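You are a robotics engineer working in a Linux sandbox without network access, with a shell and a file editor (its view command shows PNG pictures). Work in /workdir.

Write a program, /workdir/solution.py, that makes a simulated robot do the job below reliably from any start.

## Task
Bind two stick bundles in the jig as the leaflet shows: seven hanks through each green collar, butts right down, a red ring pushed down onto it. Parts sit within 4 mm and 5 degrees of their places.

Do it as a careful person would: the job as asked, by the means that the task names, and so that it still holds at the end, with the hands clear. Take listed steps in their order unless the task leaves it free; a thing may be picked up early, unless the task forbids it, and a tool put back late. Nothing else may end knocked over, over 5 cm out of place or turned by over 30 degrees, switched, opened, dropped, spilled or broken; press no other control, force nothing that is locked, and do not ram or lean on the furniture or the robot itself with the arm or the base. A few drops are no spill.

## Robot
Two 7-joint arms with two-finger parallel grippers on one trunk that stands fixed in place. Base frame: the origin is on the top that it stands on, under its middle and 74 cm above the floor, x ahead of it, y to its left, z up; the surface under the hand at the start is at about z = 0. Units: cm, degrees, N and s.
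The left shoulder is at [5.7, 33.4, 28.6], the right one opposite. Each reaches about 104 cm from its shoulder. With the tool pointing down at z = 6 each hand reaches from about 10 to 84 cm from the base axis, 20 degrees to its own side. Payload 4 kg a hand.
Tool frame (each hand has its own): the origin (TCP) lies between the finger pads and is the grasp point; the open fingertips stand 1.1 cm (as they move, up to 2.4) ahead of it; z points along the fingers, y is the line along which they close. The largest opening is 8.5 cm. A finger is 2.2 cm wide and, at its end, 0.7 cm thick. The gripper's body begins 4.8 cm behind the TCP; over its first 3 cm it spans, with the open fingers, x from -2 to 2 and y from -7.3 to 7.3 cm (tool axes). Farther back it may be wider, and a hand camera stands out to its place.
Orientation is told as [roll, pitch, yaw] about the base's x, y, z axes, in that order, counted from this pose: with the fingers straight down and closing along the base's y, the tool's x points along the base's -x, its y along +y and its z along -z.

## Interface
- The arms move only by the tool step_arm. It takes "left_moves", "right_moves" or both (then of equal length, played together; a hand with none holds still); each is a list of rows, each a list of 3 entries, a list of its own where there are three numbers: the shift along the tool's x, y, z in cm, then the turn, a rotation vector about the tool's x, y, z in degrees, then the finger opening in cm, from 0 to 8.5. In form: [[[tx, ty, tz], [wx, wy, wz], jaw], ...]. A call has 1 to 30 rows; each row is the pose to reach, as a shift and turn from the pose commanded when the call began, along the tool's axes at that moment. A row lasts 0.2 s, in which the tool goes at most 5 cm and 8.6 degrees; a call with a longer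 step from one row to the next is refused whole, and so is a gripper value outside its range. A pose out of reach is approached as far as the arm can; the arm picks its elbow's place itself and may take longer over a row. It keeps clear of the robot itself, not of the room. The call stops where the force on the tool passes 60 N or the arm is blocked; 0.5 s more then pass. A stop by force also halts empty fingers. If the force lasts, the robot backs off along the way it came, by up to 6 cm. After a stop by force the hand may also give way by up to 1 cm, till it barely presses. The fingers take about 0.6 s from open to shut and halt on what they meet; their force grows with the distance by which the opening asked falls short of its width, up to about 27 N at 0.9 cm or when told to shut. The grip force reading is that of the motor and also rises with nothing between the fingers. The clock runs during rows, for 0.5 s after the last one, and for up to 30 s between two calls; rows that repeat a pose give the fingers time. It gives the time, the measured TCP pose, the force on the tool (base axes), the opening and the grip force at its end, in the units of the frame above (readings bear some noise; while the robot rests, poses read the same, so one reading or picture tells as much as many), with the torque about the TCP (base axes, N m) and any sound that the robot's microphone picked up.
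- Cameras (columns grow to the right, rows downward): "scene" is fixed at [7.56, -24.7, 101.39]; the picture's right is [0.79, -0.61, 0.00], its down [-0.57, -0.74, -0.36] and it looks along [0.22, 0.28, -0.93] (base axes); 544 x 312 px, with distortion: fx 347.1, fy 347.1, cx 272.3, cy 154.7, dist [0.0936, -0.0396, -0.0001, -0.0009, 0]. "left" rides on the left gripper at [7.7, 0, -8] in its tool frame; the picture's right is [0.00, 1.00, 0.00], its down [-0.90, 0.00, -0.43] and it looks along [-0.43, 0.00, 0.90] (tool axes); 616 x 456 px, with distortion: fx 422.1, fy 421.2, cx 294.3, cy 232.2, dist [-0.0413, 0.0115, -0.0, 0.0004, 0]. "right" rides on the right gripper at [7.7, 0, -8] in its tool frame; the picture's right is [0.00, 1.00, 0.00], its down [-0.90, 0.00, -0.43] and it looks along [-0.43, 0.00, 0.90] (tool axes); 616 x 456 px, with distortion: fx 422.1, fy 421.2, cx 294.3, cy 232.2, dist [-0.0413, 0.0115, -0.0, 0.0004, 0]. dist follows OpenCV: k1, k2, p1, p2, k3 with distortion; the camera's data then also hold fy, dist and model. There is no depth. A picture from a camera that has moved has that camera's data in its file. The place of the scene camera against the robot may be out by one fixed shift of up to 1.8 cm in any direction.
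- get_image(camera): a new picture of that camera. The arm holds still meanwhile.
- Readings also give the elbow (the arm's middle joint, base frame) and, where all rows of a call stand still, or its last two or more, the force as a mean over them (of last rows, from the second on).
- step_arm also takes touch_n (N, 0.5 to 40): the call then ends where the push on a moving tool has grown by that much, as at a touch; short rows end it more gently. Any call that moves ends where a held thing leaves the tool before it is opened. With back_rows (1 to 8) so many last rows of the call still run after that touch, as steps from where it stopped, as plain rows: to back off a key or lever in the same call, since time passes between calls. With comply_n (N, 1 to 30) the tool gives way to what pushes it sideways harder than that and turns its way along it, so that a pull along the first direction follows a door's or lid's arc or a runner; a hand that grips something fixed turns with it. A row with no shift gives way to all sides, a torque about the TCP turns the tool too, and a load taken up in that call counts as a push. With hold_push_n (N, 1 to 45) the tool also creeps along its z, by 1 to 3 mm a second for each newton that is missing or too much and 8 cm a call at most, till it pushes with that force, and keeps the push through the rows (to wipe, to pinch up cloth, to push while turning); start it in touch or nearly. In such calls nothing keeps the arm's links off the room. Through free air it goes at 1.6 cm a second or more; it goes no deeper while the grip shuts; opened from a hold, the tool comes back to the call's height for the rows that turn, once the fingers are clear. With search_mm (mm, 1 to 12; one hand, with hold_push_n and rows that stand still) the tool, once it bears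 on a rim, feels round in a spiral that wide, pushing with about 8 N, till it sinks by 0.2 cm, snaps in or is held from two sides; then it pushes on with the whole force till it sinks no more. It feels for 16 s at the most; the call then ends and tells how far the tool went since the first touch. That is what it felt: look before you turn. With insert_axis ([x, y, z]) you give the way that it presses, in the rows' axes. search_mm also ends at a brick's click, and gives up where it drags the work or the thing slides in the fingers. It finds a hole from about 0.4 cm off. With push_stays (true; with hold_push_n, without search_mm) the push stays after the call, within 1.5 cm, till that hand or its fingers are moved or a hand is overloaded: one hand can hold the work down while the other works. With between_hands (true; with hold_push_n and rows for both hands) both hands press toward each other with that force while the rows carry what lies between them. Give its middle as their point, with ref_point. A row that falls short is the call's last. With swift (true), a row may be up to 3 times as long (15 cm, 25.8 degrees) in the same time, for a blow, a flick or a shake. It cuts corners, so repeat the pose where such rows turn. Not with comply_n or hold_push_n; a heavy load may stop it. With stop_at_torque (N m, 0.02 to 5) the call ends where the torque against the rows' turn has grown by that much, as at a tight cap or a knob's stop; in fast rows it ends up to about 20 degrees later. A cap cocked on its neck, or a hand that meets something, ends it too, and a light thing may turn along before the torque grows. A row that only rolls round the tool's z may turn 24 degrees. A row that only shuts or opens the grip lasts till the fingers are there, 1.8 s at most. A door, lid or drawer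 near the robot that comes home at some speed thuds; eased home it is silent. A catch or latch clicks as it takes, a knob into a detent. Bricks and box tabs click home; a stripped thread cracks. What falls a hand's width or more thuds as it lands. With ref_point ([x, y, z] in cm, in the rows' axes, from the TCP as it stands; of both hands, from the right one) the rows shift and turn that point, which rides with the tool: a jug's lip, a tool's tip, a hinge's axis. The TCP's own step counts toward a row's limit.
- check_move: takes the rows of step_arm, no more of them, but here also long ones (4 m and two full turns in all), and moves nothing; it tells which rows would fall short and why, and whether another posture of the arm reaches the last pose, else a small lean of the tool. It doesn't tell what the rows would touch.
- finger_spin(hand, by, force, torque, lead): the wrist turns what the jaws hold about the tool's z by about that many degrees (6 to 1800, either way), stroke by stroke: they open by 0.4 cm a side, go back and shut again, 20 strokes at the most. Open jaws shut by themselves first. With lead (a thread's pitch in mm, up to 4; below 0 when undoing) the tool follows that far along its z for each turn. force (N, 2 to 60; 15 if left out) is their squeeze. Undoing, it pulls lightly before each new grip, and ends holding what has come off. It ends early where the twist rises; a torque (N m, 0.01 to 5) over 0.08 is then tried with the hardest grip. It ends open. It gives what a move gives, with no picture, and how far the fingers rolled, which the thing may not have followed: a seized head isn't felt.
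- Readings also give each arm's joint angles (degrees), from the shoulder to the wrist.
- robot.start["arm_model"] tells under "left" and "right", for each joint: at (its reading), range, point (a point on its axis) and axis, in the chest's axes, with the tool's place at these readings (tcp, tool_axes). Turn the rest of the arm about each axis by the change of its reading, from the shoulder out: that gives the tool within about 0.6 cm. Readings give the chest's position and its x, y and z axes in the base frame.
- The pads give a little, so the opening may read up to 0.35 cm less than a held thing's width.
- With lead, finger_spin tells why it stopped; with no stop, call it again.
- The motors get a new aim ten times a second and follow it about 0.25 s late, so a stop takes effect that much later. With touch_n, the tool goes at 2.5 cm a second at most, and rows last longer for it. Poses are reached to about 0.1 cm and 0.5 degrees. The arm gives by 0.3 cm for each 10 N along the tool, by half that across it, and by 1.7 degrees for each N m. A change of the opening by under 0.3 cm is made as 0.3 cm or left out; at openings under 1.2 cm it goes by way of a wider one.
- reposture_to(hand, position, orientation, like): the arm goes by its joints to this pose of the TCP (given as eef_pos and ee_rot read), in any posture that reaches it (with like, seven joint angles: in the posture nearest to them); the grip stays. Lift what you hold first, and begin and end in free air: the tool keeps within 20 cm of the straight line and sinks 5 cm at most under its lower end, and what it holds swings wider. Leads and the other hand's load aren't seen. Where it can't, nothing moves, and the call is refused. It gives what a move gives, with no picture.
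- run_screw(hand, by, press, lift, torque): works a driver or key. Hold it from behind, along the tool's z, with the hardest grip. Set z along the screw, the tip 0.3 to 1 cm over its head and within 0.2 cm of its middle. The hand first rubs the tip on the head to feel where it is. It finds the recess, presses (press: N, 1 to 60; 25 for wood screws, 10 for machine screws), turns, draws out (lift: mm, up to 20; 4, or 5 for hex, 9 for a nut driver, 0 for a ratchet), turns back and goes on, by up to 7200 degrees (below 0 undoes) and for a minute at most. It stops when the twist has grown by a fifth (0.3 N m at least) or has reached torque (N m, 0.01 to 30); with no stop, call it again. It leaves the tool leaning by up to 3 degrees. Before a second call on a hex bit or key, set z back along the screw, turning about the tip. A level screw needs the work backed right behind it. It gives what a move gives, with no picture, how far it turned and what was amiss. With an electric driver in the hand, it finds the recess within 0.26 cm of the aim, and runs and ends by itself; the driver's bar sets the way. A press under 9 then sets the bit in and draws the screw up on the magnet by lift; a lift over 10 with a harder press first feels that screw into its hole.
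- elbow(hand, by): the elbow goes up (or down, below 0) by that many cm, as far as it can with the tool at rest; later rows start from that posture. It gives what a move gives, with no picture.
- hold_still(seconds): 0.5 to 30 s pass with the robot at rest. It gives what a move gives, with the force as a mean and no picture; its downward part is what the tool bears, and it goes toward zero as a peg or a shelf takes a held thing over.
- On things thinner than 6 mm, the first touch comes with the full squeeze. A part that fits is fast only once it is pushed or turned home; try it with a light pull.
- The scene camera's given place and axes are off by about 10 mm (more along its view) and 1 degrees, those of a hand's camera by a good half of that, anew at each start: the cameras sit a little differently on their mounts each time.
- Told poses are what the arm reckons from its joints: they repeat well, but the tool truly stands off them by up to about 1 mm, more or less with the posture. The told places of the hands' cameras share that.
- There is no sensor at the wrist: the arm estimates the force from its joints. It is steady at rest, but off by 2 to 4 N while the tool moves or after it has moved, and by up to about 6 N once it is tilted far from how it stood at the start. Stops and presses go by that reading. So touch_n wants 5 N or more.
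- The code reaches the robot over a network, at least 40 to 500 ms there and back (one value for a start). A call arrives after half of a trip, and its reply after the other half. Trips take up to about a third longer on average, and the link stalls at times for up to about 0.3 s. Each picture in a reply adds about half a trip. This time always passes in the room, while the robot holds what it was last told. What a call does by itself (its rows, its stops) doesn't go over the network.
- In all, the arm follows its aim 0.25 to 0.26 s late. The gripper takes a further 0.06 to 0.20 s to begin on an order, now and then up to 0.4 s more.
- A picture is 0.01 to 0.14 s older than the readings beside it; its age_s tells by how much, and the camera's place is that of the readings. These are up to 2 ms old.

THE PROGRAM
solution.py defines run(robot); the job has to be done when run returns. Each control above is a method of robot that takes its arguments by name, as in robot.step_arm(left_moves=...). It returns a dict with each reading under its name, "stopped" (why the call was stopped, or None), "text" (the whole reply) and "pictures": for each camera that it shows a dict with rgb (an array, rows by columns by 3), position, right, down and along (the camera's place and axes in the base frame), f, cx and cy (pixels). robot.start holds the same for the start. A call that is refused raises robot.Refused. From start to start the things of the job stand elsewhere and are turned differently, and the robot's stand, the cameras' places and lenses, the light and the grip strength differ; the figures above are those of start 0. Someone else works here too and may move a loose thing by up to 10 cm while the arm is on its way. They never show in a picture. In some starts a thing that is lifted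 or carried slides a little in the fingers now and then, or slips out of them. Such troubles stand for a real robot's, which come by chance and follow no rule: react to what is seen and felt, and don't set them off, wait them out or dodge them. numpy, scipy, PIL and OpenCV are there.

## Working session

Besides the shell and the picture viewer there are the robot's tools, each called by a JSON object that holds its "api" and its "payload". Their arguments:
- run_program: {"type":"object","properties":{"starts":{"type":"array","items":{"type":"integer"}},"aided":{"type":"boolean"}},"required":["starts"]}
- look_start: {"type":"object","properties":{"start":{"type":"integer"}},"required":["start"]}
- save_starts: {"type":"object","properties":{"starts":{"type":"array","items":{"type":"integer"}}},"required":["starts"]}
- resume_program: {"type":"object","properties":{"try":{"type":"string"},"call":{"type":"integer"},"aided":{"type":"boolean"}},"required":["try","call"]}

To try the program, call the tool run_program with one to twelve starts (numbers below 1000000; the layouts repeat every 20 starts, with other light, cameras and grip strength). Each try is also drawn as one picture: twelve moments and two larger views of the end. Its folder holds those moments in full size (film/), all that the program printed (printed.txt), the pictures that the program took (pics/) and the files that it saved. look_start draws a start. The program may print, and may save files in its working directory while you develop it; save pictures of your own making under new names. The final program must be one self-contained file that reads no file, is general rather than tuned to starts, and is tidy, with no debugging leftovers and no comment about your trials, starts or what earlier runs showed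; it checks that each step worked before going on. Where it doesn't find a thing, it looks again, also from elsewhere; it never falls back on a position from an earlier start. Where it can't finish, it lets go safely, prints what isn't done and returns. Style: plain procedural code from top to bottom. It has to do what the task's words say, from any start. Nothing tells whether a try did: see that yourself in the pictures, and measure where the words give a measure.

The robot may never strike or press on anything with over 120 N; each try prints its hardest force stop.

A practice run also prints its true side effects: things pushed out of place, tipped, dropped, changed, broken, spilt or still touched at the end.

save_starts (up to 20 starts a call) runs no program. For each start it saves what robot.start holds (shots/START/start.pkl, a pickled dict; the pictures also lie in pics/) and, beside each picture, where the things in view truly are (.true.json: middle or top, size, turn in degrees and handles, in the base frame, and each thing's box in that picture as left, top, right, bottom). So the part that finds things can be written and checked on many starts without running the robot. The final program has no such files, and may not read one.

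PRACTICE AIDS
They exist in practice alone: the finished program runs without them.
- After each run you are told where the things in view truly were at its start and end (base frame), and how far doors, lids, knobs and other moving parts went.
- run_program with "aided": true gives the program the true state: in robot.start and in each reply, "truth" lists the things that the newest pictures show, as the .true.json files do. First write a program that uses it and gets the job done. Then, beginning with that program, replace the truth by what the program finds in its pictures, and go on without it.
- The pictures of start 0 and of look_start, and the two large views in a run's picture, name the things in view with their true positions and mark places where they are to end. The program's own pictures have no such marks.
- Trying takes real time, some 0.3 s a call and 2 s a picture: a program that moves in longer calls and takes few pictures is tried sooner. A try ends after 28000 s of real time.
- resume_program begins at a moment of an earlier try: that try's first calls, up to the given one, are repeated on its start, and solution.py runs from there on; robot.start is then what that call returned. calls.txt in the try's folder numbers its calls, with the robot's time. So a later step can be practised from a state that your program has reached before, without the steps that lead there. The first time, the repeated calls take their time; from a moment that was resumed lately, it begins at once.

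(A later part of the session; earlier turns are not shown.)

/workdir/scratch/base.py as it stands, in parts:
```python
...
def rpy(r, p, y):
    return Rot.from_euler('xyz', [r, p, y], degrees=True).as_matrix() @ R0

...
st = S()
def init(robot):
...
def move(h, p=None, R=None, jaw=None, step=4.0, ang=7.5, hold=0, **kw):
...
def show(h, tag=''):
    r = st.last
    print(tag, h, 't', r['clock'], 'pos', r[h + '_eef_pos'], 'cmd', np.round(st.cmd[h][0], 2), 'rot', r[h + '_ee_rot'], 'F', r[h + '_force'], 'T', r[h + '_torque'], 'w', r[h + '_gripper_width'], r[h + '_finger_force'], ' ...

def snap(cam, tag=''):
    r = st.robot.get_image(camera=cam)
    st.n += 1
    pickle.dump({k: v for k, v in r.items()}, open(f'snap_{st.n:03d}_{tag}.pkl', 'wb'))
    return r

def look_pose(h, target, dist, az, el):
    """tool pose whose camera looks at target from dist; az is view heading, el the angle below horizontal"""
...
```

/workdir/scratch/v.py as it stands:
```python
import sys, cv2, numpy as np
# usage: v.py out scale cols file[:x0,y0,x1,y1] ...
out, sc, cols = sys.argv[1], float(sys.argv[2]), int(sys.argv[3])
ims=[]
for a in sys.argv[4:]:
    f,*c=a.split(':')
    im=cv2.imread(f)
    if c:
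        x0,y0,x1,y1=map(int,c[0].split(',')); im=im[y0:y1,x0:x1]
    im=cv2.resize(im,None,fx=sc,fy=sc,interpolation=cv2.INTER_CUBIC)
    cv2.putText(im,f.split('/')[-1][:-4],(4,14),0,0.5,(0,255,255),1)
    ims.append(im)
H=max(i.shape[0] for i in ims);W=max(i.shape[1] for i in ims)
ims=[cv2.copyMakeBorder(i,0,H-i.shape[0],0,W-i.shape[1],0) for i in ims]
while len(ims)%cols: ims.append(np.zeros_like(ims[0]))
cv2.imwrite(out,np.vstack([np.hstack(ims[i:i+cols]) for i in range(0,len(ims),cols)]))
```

View /workdir/scratch/a.png

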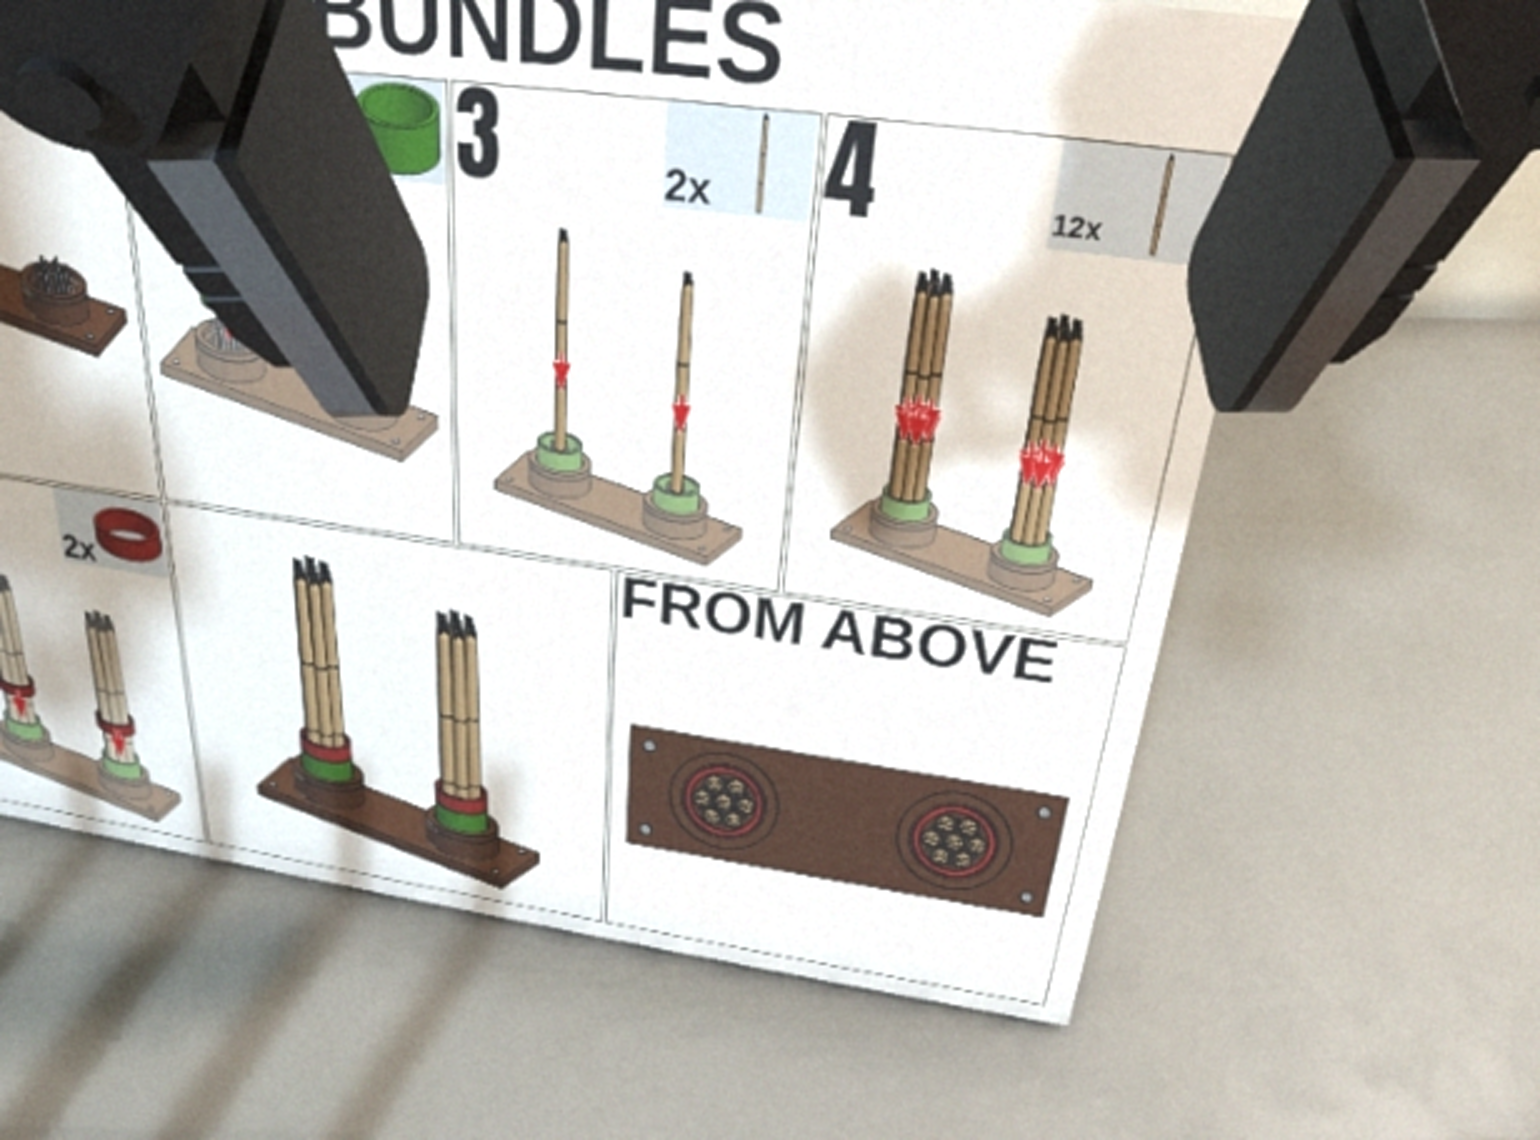

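View /workdir/scratch/b.png

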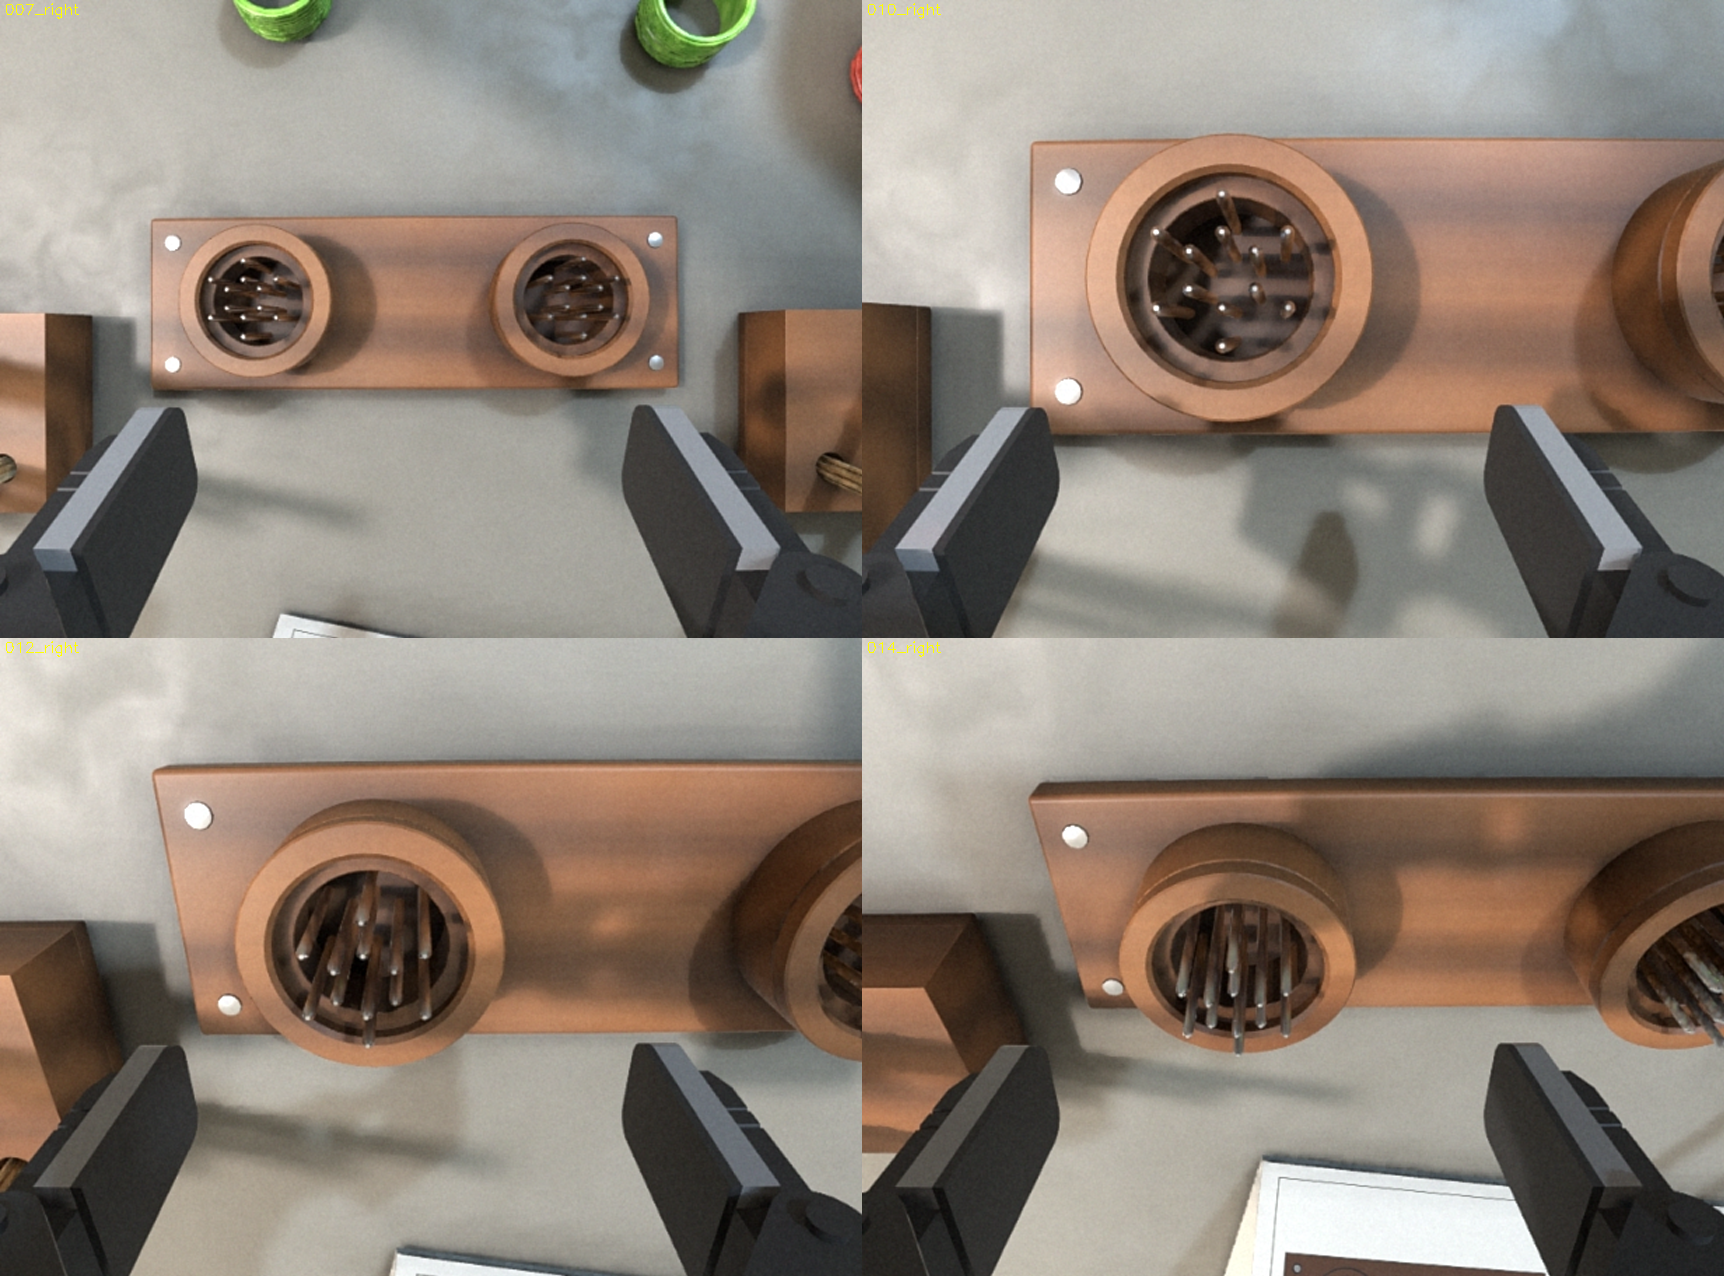

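```bash
cd /workdir && cat > scratch/geo1.py <<'E'
import pickle, glob, numpy as np, cv2
from scipy.optimize import least_squares
from scipy.spatial.transform import Rotation as Rot
fs=sorted(glob.glob('runs/002_start1/snap_00[2-5]*'))
R=[pickle.load(open(f,'rb')) for f in fs]
print(R[0].keys())
P=[r['pictures']['right'] for r in R]
for p in P: print({k:v for k,v in p.items() if k!='rgb'})
def proj(p,X,c):
    A=np.column_stack([p['right'],p['down'],p['along']])
    t=p['position']+A@c[:3]; A=A@Rot.from_rotvec(c[3:],degrees=True).as_matrix()
    q=(np.atleast_2d(X)-t)@A
    x,y=q[:,0]/q[:,2],q[:,1]/q[:,2]; r2=x*x+y*y; k1,k2,p1,p2,k3=p['dist']
    g=1+k1*r2+k2*r2*r2
    return np.c_[p['f']*(x*g+2*p1*x*y+p2*(r2+2*x*x))+p['cx'],p['fy']*(y*g+p1*(r2+2*y*y)+2*p2*x*y)+p['cy']]
off=[(0,0),(862,0),(0,638),(862,638)]
obs={'s00':{0:(172,243),1:(1068,181),2:(198,815),3:(1075,836)},
's10':{0:(172,365),1:(1068,391),2:(229,1005),3:(1113,987)},
'p0':{0:(243,261),1:(1221,194),2:(361,918),3:(1233,970)},
'p1':{0:(243,337),1:(1222,346),2:(368,1046),3:(1238,1053)},
'p2':{0:(210,280),1:(1156,232),2:(302,956),3:(1181,993)},
'p3':{1:(1288,307),2:(427,1016),3:(1286,1034)},
'c':{0:(152,219),1:(1032,143),2:(154,772),3:(1030,800)},
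'c2':{0:(153,391),1:(1032,434),2:(201,1032),3:(1087,1006)},
}
names=list(obs)
def res(v):
    out=[]
    for i,n in enumerate(names):
        for k,uv in obs[n].items():
            u=(np.array(uv)-off[k]+0.5)/1.4-0.5
            out+=list(proj(P[k],v[6+3*i:9+3*i],v[:6])[0]-u)
    return np.r_[out,v[:6]/0.5*0.7]
v=np.r_[np.zeros(6),np.tile([35,-5,2],len(names))]
s=least_squares(res,v)
print(s.x[:6].round(2),np.abs(s.fun).max())
for i,n in enumerate(names): print(n,s.x[6+3*i:9+3*i].round(2))
E
python3 scratch/geo1.py; P=runs/002_start1/pics; python3 scratch/v.py scratch/b.png 2.5 1 $P/020_right.png
```

```text
dict_keys(['stopped', 'text', 'taken', 'truth', 'pictures'])
{'position': array([35.15,  0.88, 30.07]), 'right': array([-0.0023,  1.    ,  0.0014]), 'down': array([ 1.    ,  0.0024, -0.0035]), 'along': array([-0.0035,  0.0014, -1.    ]), 'f': 422.1, 'cx': 294.3, 'cy': 232.2, 'fy': 421.2, 'dist': array([-0.0413,  0.0115, -0.    ,  0.0004,  0.    ]), 'model': 'radial', 'age_s': 0.088}
{'position': array([35.14, -5.08, 18.06]), 'right': array([-0.0023,  1.    ,  0.0015]), 'down': array([ 1.    ,  0.0023, -0.0033]), 'along': array([-0.0033,  0.0014, -1.    ]), 'f': 422.1, 'cx': 294.3, 'cy': 232.2, 'fy': 421.2, 'dist': array([-0.0413,  0.0115, -0.    ,  0.0004,  0.    ]), 'model': 'radial', 'age_s': 0.082}
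{'position': array([27.68, -5.03, 17.31]), 'right': array([ 6.0e-04,  1.0e+00, -1.6e-03]), 'down': array([9.003e-01, 2.000e-04, 4.352e-01]), 'along': array([ 0.4352, -0.0017, -0.9003]), 'f': 422.1, 'cx': 294.3, 'cy': 232.2, 'fy': 421.2, 'dist': array([-0.0413,  0.0115, -0.    ,  0.0004,  0.    ]), 'model': 'radial', 'age_s': 0.089}
{'position': array([22.89, -5.  , 16.55]), 'right': array([ 0.0019,  1.    , -0.002 ]), 'down': array([ 7.666e-01, -2.000e-04,  6.422e-01]), 'along': array([ 0.6422, -0.0027, -0.7666]), 'f': 422.1, 'cx': 294.3, 'cy': 232.2, 'fy': 421.2, 'dist': array([-0.0413,  0.0115, -0.    ,  0.0004,  0.    ]), 'model': 'radial', 'age_s': 0.081}
[ 0.01  0.66  0.18 -0.11 -0.43  0.69] 1.8247772344678594
s00 [ 31.62 -10.97   1.29]
s10 [ 37.59 -11.     1.32]
p0 [33.04 -6.21  5.68]
p1 [36.2  -6.22  5.71]
p2 [33.83 -7.56  5.72]
p3 [35.41 -4.85  5.71]
c [ 30.48 -12.     1.24]
c2 [ 38.88 -12.25   0.88]
```

View /workdir/scratch/b.png

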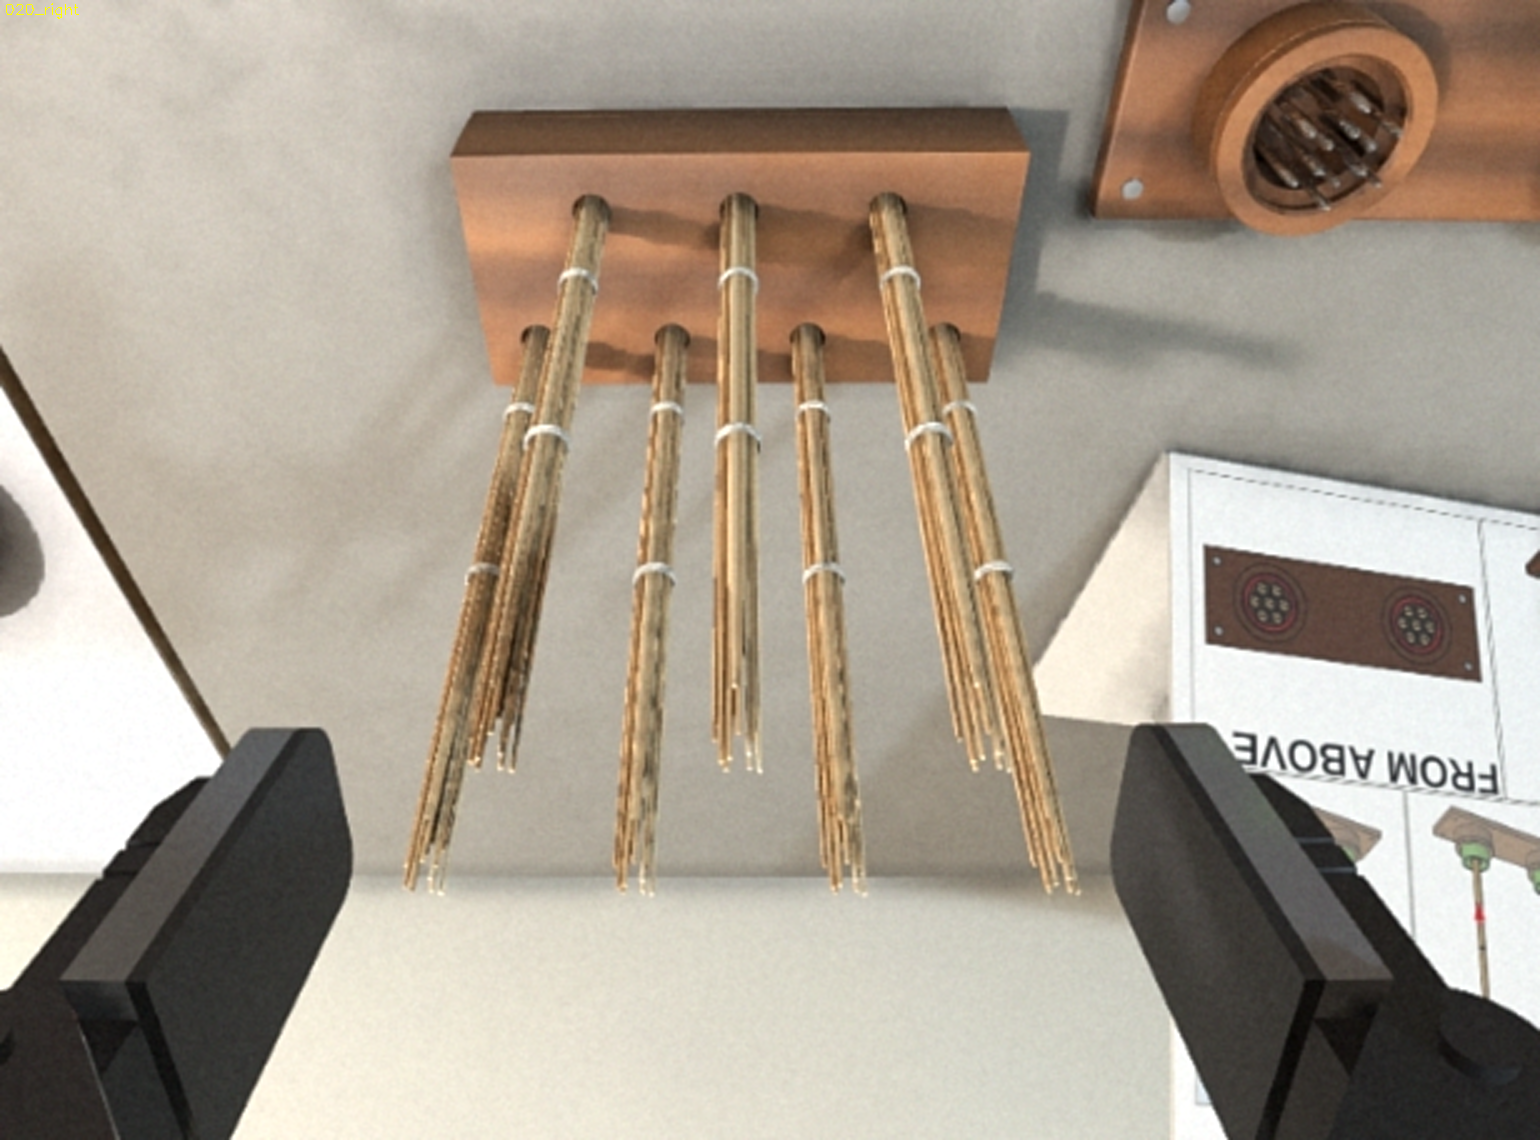

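```bash
cd /workdir && cat > scratch/vis.py <<'E'
import pickle, glob, numpy as np, cv2
from scipy.optimize import least_squares
from scipy.spatial.transform import Rotation as Rot
from scipy.ndimage import map_coordinates
def frame(p,c):
    A=np.column_stack([p['right'],p['down'],p['along']])
    return p['position']+A@c[:3], A@Rot.from_rotvec(c[3:],degrees=True).as_matrix()
def proj(p,X,c):
    t,A=frame(p,c)
    q=(np.atleast_2d(X)-t)@A
    x,y=q[:,0]/q[:,2],q[:,1]/q[:,2]; r2=x*x+y*y; k1,k2,p1,p2,k3=p['dist']
    g=1+k1*r2+k2*r2*r2
    return np.c_[p['f']*(x*g+2*p1*x*y+p2*(r2+2*x*x))+p['cx'],p['fy']*(y*g+p1*(r2+2*y*y)+2*p2*x*y)+p['cy']]
def circle(c,r,n=60):
    a=np.arange(n)*2*np.pi/n
    return np.array(c)+r*np.c_[np.cos(a),np.sin(a),0*a], np.c_[-np.sin(a),np.cos(a),0*a]
def line(a,b,n=20):
    a,b=np.array(a,float),np.array(b,float)
    return a+(b-a)*((np.arange(n)+.5)/n)[:,None], np.tile((b-a)/np.linalg.norm(b-a),(n,1))
def edges(p,X,T,c,w):
    uv=proj(p,X,c); t=proj(p,X+0.01*T,c)-uv; t/=np.linalg.norm(t,axis=1)[:,None]
    n=np.c_[t[:,1],-t[:,0]]
    s=np.arange(-w-1,w+1.01,0.5)
    img=p['rgb'].astype(np.float32)
    prof=0
    for k in (-1,0,1):
        q=(uv[:,None]+s[None,:,None]*n[:,None]+k*t[:,None]).astype(np.float32)
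        prof=prof+cv2.remap(img,q[...,0],q[...,1],cv2.INTER_LINEAR,borderMode=cv2.BORDER_REPLICATE)/3
    g=np.linalg.norm(prof[:,3:]-prof[:,:-3],axis=2); sm=(s[3:]+s[:-3])/2
    i=np.clip(g.argmax(1),1,g.shape[1]-2); r=np.arange(len(i))
    a,b,d=g[r,i-1],g[r,i],g[r,i+1]
    off=sm[i]+0.5*np.clip(0.5*(a-d)/np.minimum(a-2*b+d,-1e-6),-1,1)
    ok=(b>=a)&(b>=d)&(b>8)&(uv[:,0]>3)&(uv[:,0]<612)&(uv[:,1]>3)&(uv[:,1]<452)
    return uv+off[:,None]*n,n,ok
def draw(p,c,Xs,sc=2,col=(0,255,0)):
    im=cv2.resize(p['rgb'][:,:,::-1],None,fx=sc,fy=sc,interpolation=cv2.INTER_CUBIC)
    for u in proj(p,Xs,c):
        if abs(u).max()<3000: cv2.circle(im,tuple(np.round(((u+.5)*sc-.5)*16).astype(int)),12,col,-1,cv2.LINE_AA,4)
    return im
E
cat > scratch/geo2.py <<'E'
import sys; sys.path.insert(0,'scratch')
from vis import *
fs=sorted(glob.glob('runs/002_start1/snap_00[2-6]*'))
P=[pickle.load(open(f,'rb'))['pictures']['right'] for f in fs]
g0=dict(x=34.6,y=0.8,yaw=0,half=7,ro=3.35,ri=2.6,zt=4.2,sx=3,sy=11.8,zs=1.3,rs=0.35,px=4.2,py=12.8,zp=1.2)
names=list(g0)
def model(v):
    g=dict(zip(names,v)); parts=[]
    for s in (-1,1):
        parts+=[circle([0,s*g['half'],g['zt']],g['ro']),circle([0,s*g['half'],g['zt']],g['ri'])]
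        for k in (-1,1): parts.append(circle([k*g['sx'],s*g['sy'],g['zs']],g['rs'],12))
        parts.append(line([s*g['px'],-g['py'],g['zp']],[s*g['px'],g['py'],g['zp']],30))
        parts.append(line([-g['px'],s*g['py'],g['zp']],[g['px'],s*g['py'],g['zp']],10))
    X=np.vstack([a for a,b in parts]);T=np.vstack([b for a,b in parts])
    R=Rot.from_euler('z',g['yaw'],degrees=True).as_matrix()
    return X@R.T+[g['x'],g['y'],0],T@R.T
v=np.r_[[0.01,0.66,0.18,-0.11,-0.43,0.69],list(g0.values())]
for w in (6,5,4,3,2,2):
    X,T=model(v[6:]); O=[edges(p,X,T,v[:6],w) for p in P]
    def res(v):
        X,_=model(v[6:])
        return np.concatenate([((proj(p,X,v[:6])-o[0])*o[1]).sum(1)[o[2]] for p,o in zip(P,O)]+[v[:6]])
    s=least_squares(res,v,loss='cauchy',f_scale=w/5); v=s.x
    print(v[:6].round(2),dict(zip(names,v[6:].round(3).tolist())),np.median(np.abs(s.fun)))
X,_=model(v[6:])
ims=[draw(p,v[:6],X,1.5) for p in P[:4]]
cv2.imwrite('scratch/b.png',np.vstack([np.hstack(ims[:2]),np.hstack(ims[2:])]))
E
python3 scratch/geo2.py
```

```text
[ 0.23  0.72  0.11 -0.08 -0.37  0.35] {'x': 34.669, 'y': 1.003, 'yaw': 0.041, 'half': 6.999, 'ro': 3.368, 'ri': 2.639, 'zt': 4.114, 'sx': 2.993, 'sy': 11.785, 'zs': 1.354, 'rs': 0.355, 'px': 4.195, 'py': 12.93, 'zp': 1.195} 0.5034541950871676
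[ 0.14  0.73  0.1  -0.07 -0.37  0.33] {'x': 34.669, 'y': 0.919, 'yaw': 0.055, 'half': 6.999, 'ro': 3.37, 'ri': 2.642, 'zt': 4.119, 'sx': 2.995, 'sy': 11.793, 'zs': 1.349, 'rs': 0.358, 'px': 4.193, 'py': 12.938, 'zp': 1.193} 0.463866582946989
[ 0.06  0.71  0.08 -0.08 -0.37  0.33] {'x': 34.659, 'y': 0.84, 'yaw': 0.053, 'half': 6.999, 'ro': 3.367, 'ri': 2.649, 'zt': 4.126, 'sx': 2.997, 'sy': 11.799, 'zs': 1.344, 'rs': 0.358, 'px': 4.187, 'py': 12.943, 'zp': 1.196} 0.36602696228981313
[ 0.04  0.71  0.08 -0.07 -0.38  0.34] {'x': 34.654, 'y': 0.819, 'yaw': 0.05, 'half': 6.999, 'ro': 3.363, 'ri': 2.652, 'zt': 4.138, 'sx': 2.999, 'sy': 11.803, 'zs': 1.343, 'rs': 0.358, 'px': 4.188, 'py': 12.947, 'zp': 1.203} 0.3375568018090377
[ 0.05  0.7   0.09 -0.06 -0.37  0.32] {'x': 34.644, 'y': 0.835, 'yaw': 0.055, 'half': 7.002, 'ro': 3.352, 'ri': 2.651, 'zt': 4.14, 'sx': 2.998, 'sy': 11.807, 'zs': 1.333, 'rs': 0.358, 'px': 4.183, 'py': 12.956, 'zp': 1.192} 0.2650049239740967
[ 0.09  0.72  0.1  -0.05 -0.37  0.33] {'x': 34.661, 'y': 0.875, 'yaw': 0.048, 'half': 7.001, 'ro': 3.347, 'ri': 2.65, 'zt': 4.148, 'sx': 2.996, 'sy': 11.804, 'zs': 1.338, 'rs': 0.358, 'px': 4.184, 'py': 12.953, 'zp': 1.196} 0.24400545792827857
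```

View /workdir/scratch/b.png

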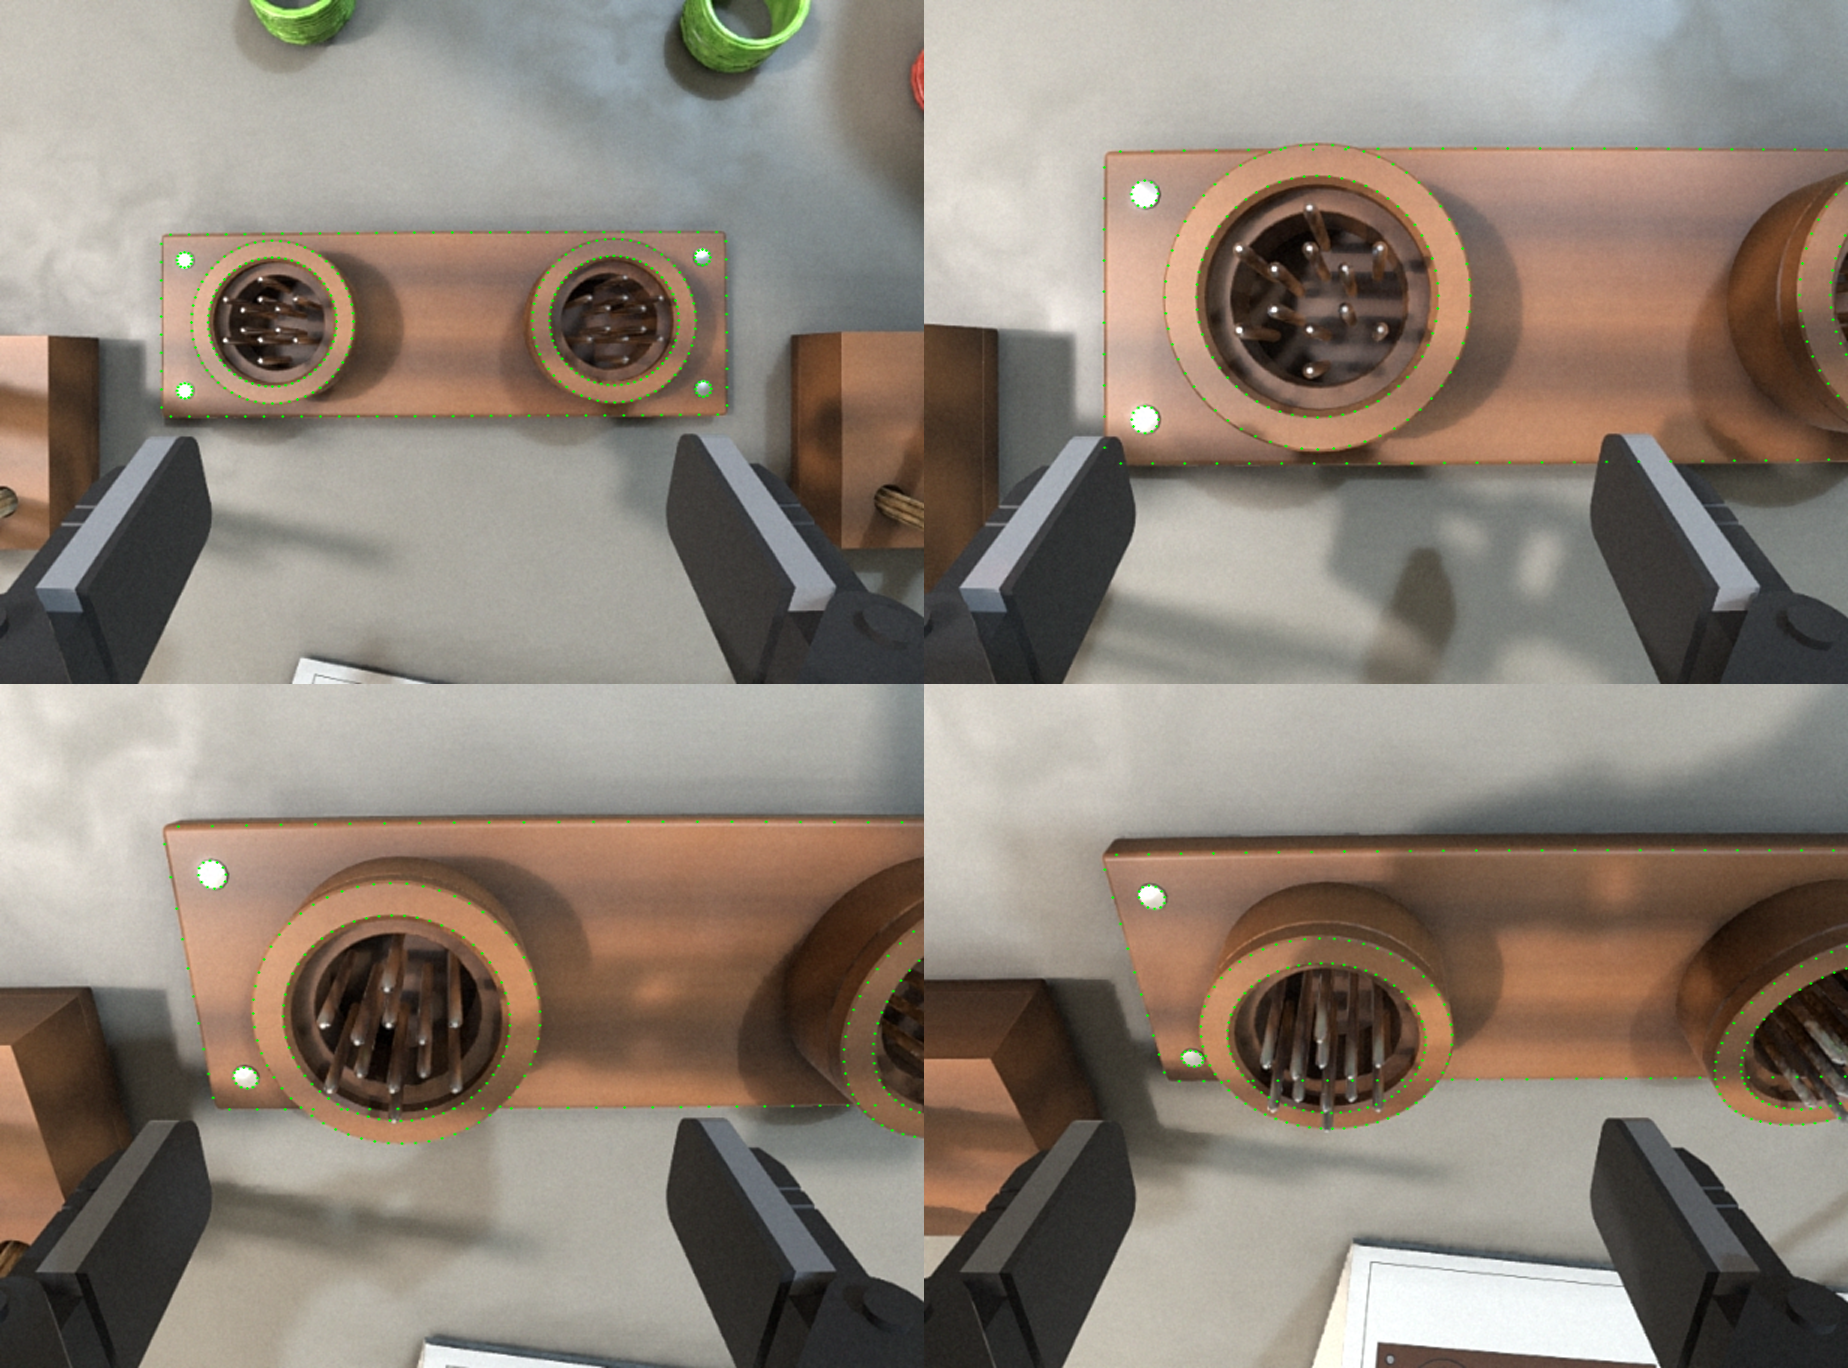

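```bash
cd /workdir && cat scratch/base.py - > solution.py <<'E'

def run(robot):
    init(robot)
    h = 'right'
    J = np.array([34.6, 1.0, 0])
    move('left', [36.8, 40, 40])
    r = move(h, [37, -1, 40], rpy(0,0,0)); show(h)
    for yaw, p in ((0, [31, -6, 31]), (45, [33, -4, 20]), (0, [33, -6, 12]), (-45, [33, -4, 14]), (-90, [34, -3, 14]), (-135, [35, -4, 20]), (-180, [36, -4, 31]), (-90, [35, -6, 31]), (0, [34.6, -6, 31])):
        move(h, p, rpy(0, 0, yaw)); show(h, 'cal'); snap(h, 'cal')
    p0 = np.array([34.6, -6, 31])
    for d in ([.05,0,0],[.1,0,0],[.15,0,0],[.1,0,0],[.05,0,0],[0,0,0],[0,.05,0],[0,.1,0],[0,.15,0],[0,.1,0],[0,.05,0],[0,0,0],[0,0,-.5],[0,0,-1],[0,0,-2],[0,0,-3],[0,0,0],[2,0,0],[0,0,0],[-2,0,0],[0,0,0],[0,2,0],[0,0,0],[0,-2,0],[0,0,0]):
        move(h, p0 + d); show(h, str(d))
    for a in ([.2,0,0],[.4,0,0],[.2,0,0],[0,0,0],[0,.2,0],[0,.4,0],[0,.2,0],[0,0,0]):
        move(h, p0, rpy(*a)); show(h, str(a))
    robot.hold_still(seconds=3); st.last = robot.hold_still(seconds=0.5); show(h, 'still')
    move(h, [38.25, -20, 32], jaw=3); show(h); snap(h, 'above')
    for z in (27.6, 27.1, 26.5, 25.5, 24, 26.0):
        move(h, [38.25, -20, z], jaw=3, hold=2)
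        move(h, jaw=0); show(h, 'grip %.1f' % z)
        if z in (27.1, 26.0): snap(h, 'grip')
    move(h, [38.5, -20, 32], step=1.5); show(h); snap(h, 'lift')
    move(h, [34.6, -14, 32], step=2); show(h); snap(h, 'lift')
    move(h, [34.6, -6, 32], step=2); show(h); snap(h, 'over')
    move('left', [25, 14, 40])
    p, R = look_pose('left', [34.6, -6, 7], 20, -50, 45)
    move('left', p + [0, 0, 15], R); move('left', p, R); show('left'); snap('left', 'obs')
E
```

```text
(no output)
```

{"api": "run_program", "payload": {"starts": [1]}}

```text
start 1: the program ran to its end; ended at 123 s after 81 calls; force stops 0; side effects: bind hank12 is still touched; picture: runs/003_start1/film.png
truly, at the start (base frame, cm): palm stick hank middle [42.6, 34.5, 13.3], turned -90.0 degrees; palm stick hank middle [42.6, 29.5, 13.3], turned -90.0 degrees; palm stick hank middle [42.6, 24.5, 13.3], turned -90.0 degrees; palm stick hank middle [42.6, 19.5, 13.3], turned -90.0 degrees; palm stick hank middle [37.6, 32.0, 13.3], turned -90.0 degrees; palm stick hank middle [37.6, 27.0, 13.3], turned -90.0 degrees; palm stick hank middle [37.6, 22.0, 13.3], turned -90.0 degrees; green raffia collar middle [20.1, 14.8, 1.4], turned 90.0 degrees; red raffia ring middle [22.8, 25.9, 0.8], turned -108.0 degrees; palm stick hank middle [42.6, -17.5, 13.3], turned -90.0 degrees; palm stick hank middle [42.6, -22.5, 13.3], turned -90.0 degrees; palm stick hank middle [42.6, -27.5, 13.3], turned -90.0 degrees; palm stick hank middle [42.6, -32.5, 13.3], turned -90.0 degrees; palm stick hank middle [37.6, -20.0, 13.3], turned -90.0 degrees; palm stick hank middle [37.6, -25.0, 13.3], turned -90.0 degrees; palm stick hank middle [37.6, -30.0, 13.3], turned -90.0 degrees
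truly, at the end (base frame, cm): palm stick hank middle [42.6, 34.5, 13.3], turned -90.0 degrees; palm stick hank middle [42.6, 29.5, 13.3], turned -90.0 degrees; palm stick hank middle [42.6, 24.5, 13.3], turned -90.0 degrees; palm stick hank middle [42.6, 19.5, 13.3], turned -90.0 degrees; green raffia collar middle [20.1, 14.8, 1.4], turned 90.0 degrees; red raffia ring middle [22.8, 25.9, 0.8], turned -108.0 degrees; palm stick hank middle [42.6, -17.5, 13.3], turned -90.0 degrees; palm stick hank middle [42.6, -22.5, 13.3], turned -90.0 degrees; palm stick hank middle [42.6, -27.5, 13.3], turned -90.0 degrees; palm stick hank middle [42.6, -32.5, 13.3], turned -90.0 degrees; palm stick hank middle [33.9, -6.1, 19.4], turned -90.0 degrees; palm stick hank middle [37.6, -25.0, 13.3], turned -90.0 degrees; palm stick hank middle [37.6, -30.0, 13.3], turned -90.0 degrees; green raffia collar middle [18.7, -5.5, 1.4], turned 60.0 degrees; red raffia ring middle [14.3, -24.6, 0.8], turned -33.0 degrees; leaflet middle [63.7, 12.9, 13.3], turned -101.0 degrees
 1.9, 0.2] T [-0.48, -0.09, -0.02] w 8.5 0.0 q [60.3, 12.0, 21.4, 93.0, -4.5, 75.6, 141.7] pics []
still right t 79.5 pos [34.54, -6.05, 31.02] cmd [34.6 -6.  31. ] rot [0.2, -0.1, -0.1] F [0.0, 1.8, 0.3] T [-0.48, -0.08, -0.01] w 8.5 0.1 q [60.3, 12.0, 21.4, 93.0, -4.5, 75.7, 141.7] pics []
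 right t 82.1 pos [38.23, -19.92, 31.94] cmd [ 38.25 -20.    32.  ] rot [0.1, -0.2, 0.0] F [0.7, 1.6, -0.1] T [-0.13, -0.04, -0.01] w 2.97 0.0 q [45.6, 5.5, 26.5, 98.9, -2.5, 76.0, 161.4] pics []
grip 27.6 right t 87.1 pos [38.27, -19.95, 27.68] cmd [ 38.25 -20.    27.6 ] rot [0.1, -0.2, 0.0] F [0.4, 1.5, 1.3] T [-0.27, -0.07, -0.02] w 0.73 31.9 q [44.5, 7.4, 25.9, 105.1, -3.5, 68.0, 162.5] pics []
grip 27.1 right t 90.3 pos [38.23, -20.0, 27.11] cmd [ 38.25 -20.    27.1 ] rot [0.1, -0.2, 0.0] F [0.9, 2.2, -0.3] T [-0.38, 0.14, -0.06] w 0.91 32.1 q [44.3, 7.7, 25.8, 105.9, -3.7, 67.0, 162.8] pics []
grip 26.5 right t 94.4 pos [38.22, -19.98, 26.45] cmd [ 38.25 -20.    26.5 ] rot [0.1, -0.2, 0.0] F [0.3, 1.8, -1.0] T [-0.31, 0.03, -0.04] w 1.05 31.2 q [44.1, 8.0, 25.7, 106.7, -3.9, 65.8, 162.9] pics []
grip 25.5 right t 97.8 pos [38.22, -20.02, 25.49] cmd [ 38.25 -20.    25.5 ] rot [0.0, -0.1, 0.0] F [0.3, 1.6, -0.5] T [-0.27, 0.05, 0.01] w 1.05 31.6 q [43.8, 8.8, 25.5, 107.8, -4.1, 64.2, 163.2] pics []
grip 24.0 right t 101.0 pos [38.23, -20.03, 23.93] cmd [ 38.25 -20.    24.  ] rot [0.0, -0.1, 0.0] F [0.1, 1.3, -0.4] T [-0.39, 0.11, -0.02] w 1.08 32.1 q [46.7, 10.1, 29.3, 109.8, -5.6, 61.4, 164.9] pics []
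grip 26.0 right t 104.4 pos [38.21, -19.95, 25.95] cmd [ 38.25 -20.    26.  ] rot [0.0, -0.1, 0.0] F [-0.2, 0.7, -0.7] T [-0.24, -0.08, -0.24] w 1.05 31.8 q [46.9, 8.7, 29.0, 107.3, -4.6, 65.2, 163.7] pics []
 right t 107.3 pos [38.47, -20.05, 31.97] cmd [ 38.5 -20.   32. ] rot [0.0, -0.1, 0.0] F [0.9, 1.0, -0.6] T [-0.22, 0.04, -0.11] w 1.05 30.7 q [46.7, 5.9, 28.2, 98.5, -2.8, 76.3, 162.0] pics []
 right t 110.0 pos [34.59, -13.99, 31.92] cmd [ 34.6 -14.   32. ] rot [0.0, -0.1, 0.0] F [0.9, -0.3, -0.2] T [0.17, 0.06, -0.03] w 1.05 32.1 q [53.5, 4.9, 22.1, 99.5, -1.9, 76.0, 149.0] pics []
 right t 113.4 pos [34.58, -6.09, 32.02] cmd [34.6 -6.  32. ] rot [0.0, -0.1, 0.0] F [1.0, 1.8, -0.7] T [-0.31, 0.19, 0.02] w 1.05 31.9 q [59.8, 11.7, 20.8, 91.4, -4.2, 77.6, 141.6] pics []
 left t 122.1 pos [31.84, -2.75, 16.19] cmd [31.88 -2.76 16.15] rot [0.1, -19.5, -49.8] F [-1.4, -1.3, 0.3] T [0.06, -0.24, 0.39] w 8.5 0.1 q [53.6, 17.7, -2.2, 120.1, 7.0, 22.9, 168.3] pics []
```

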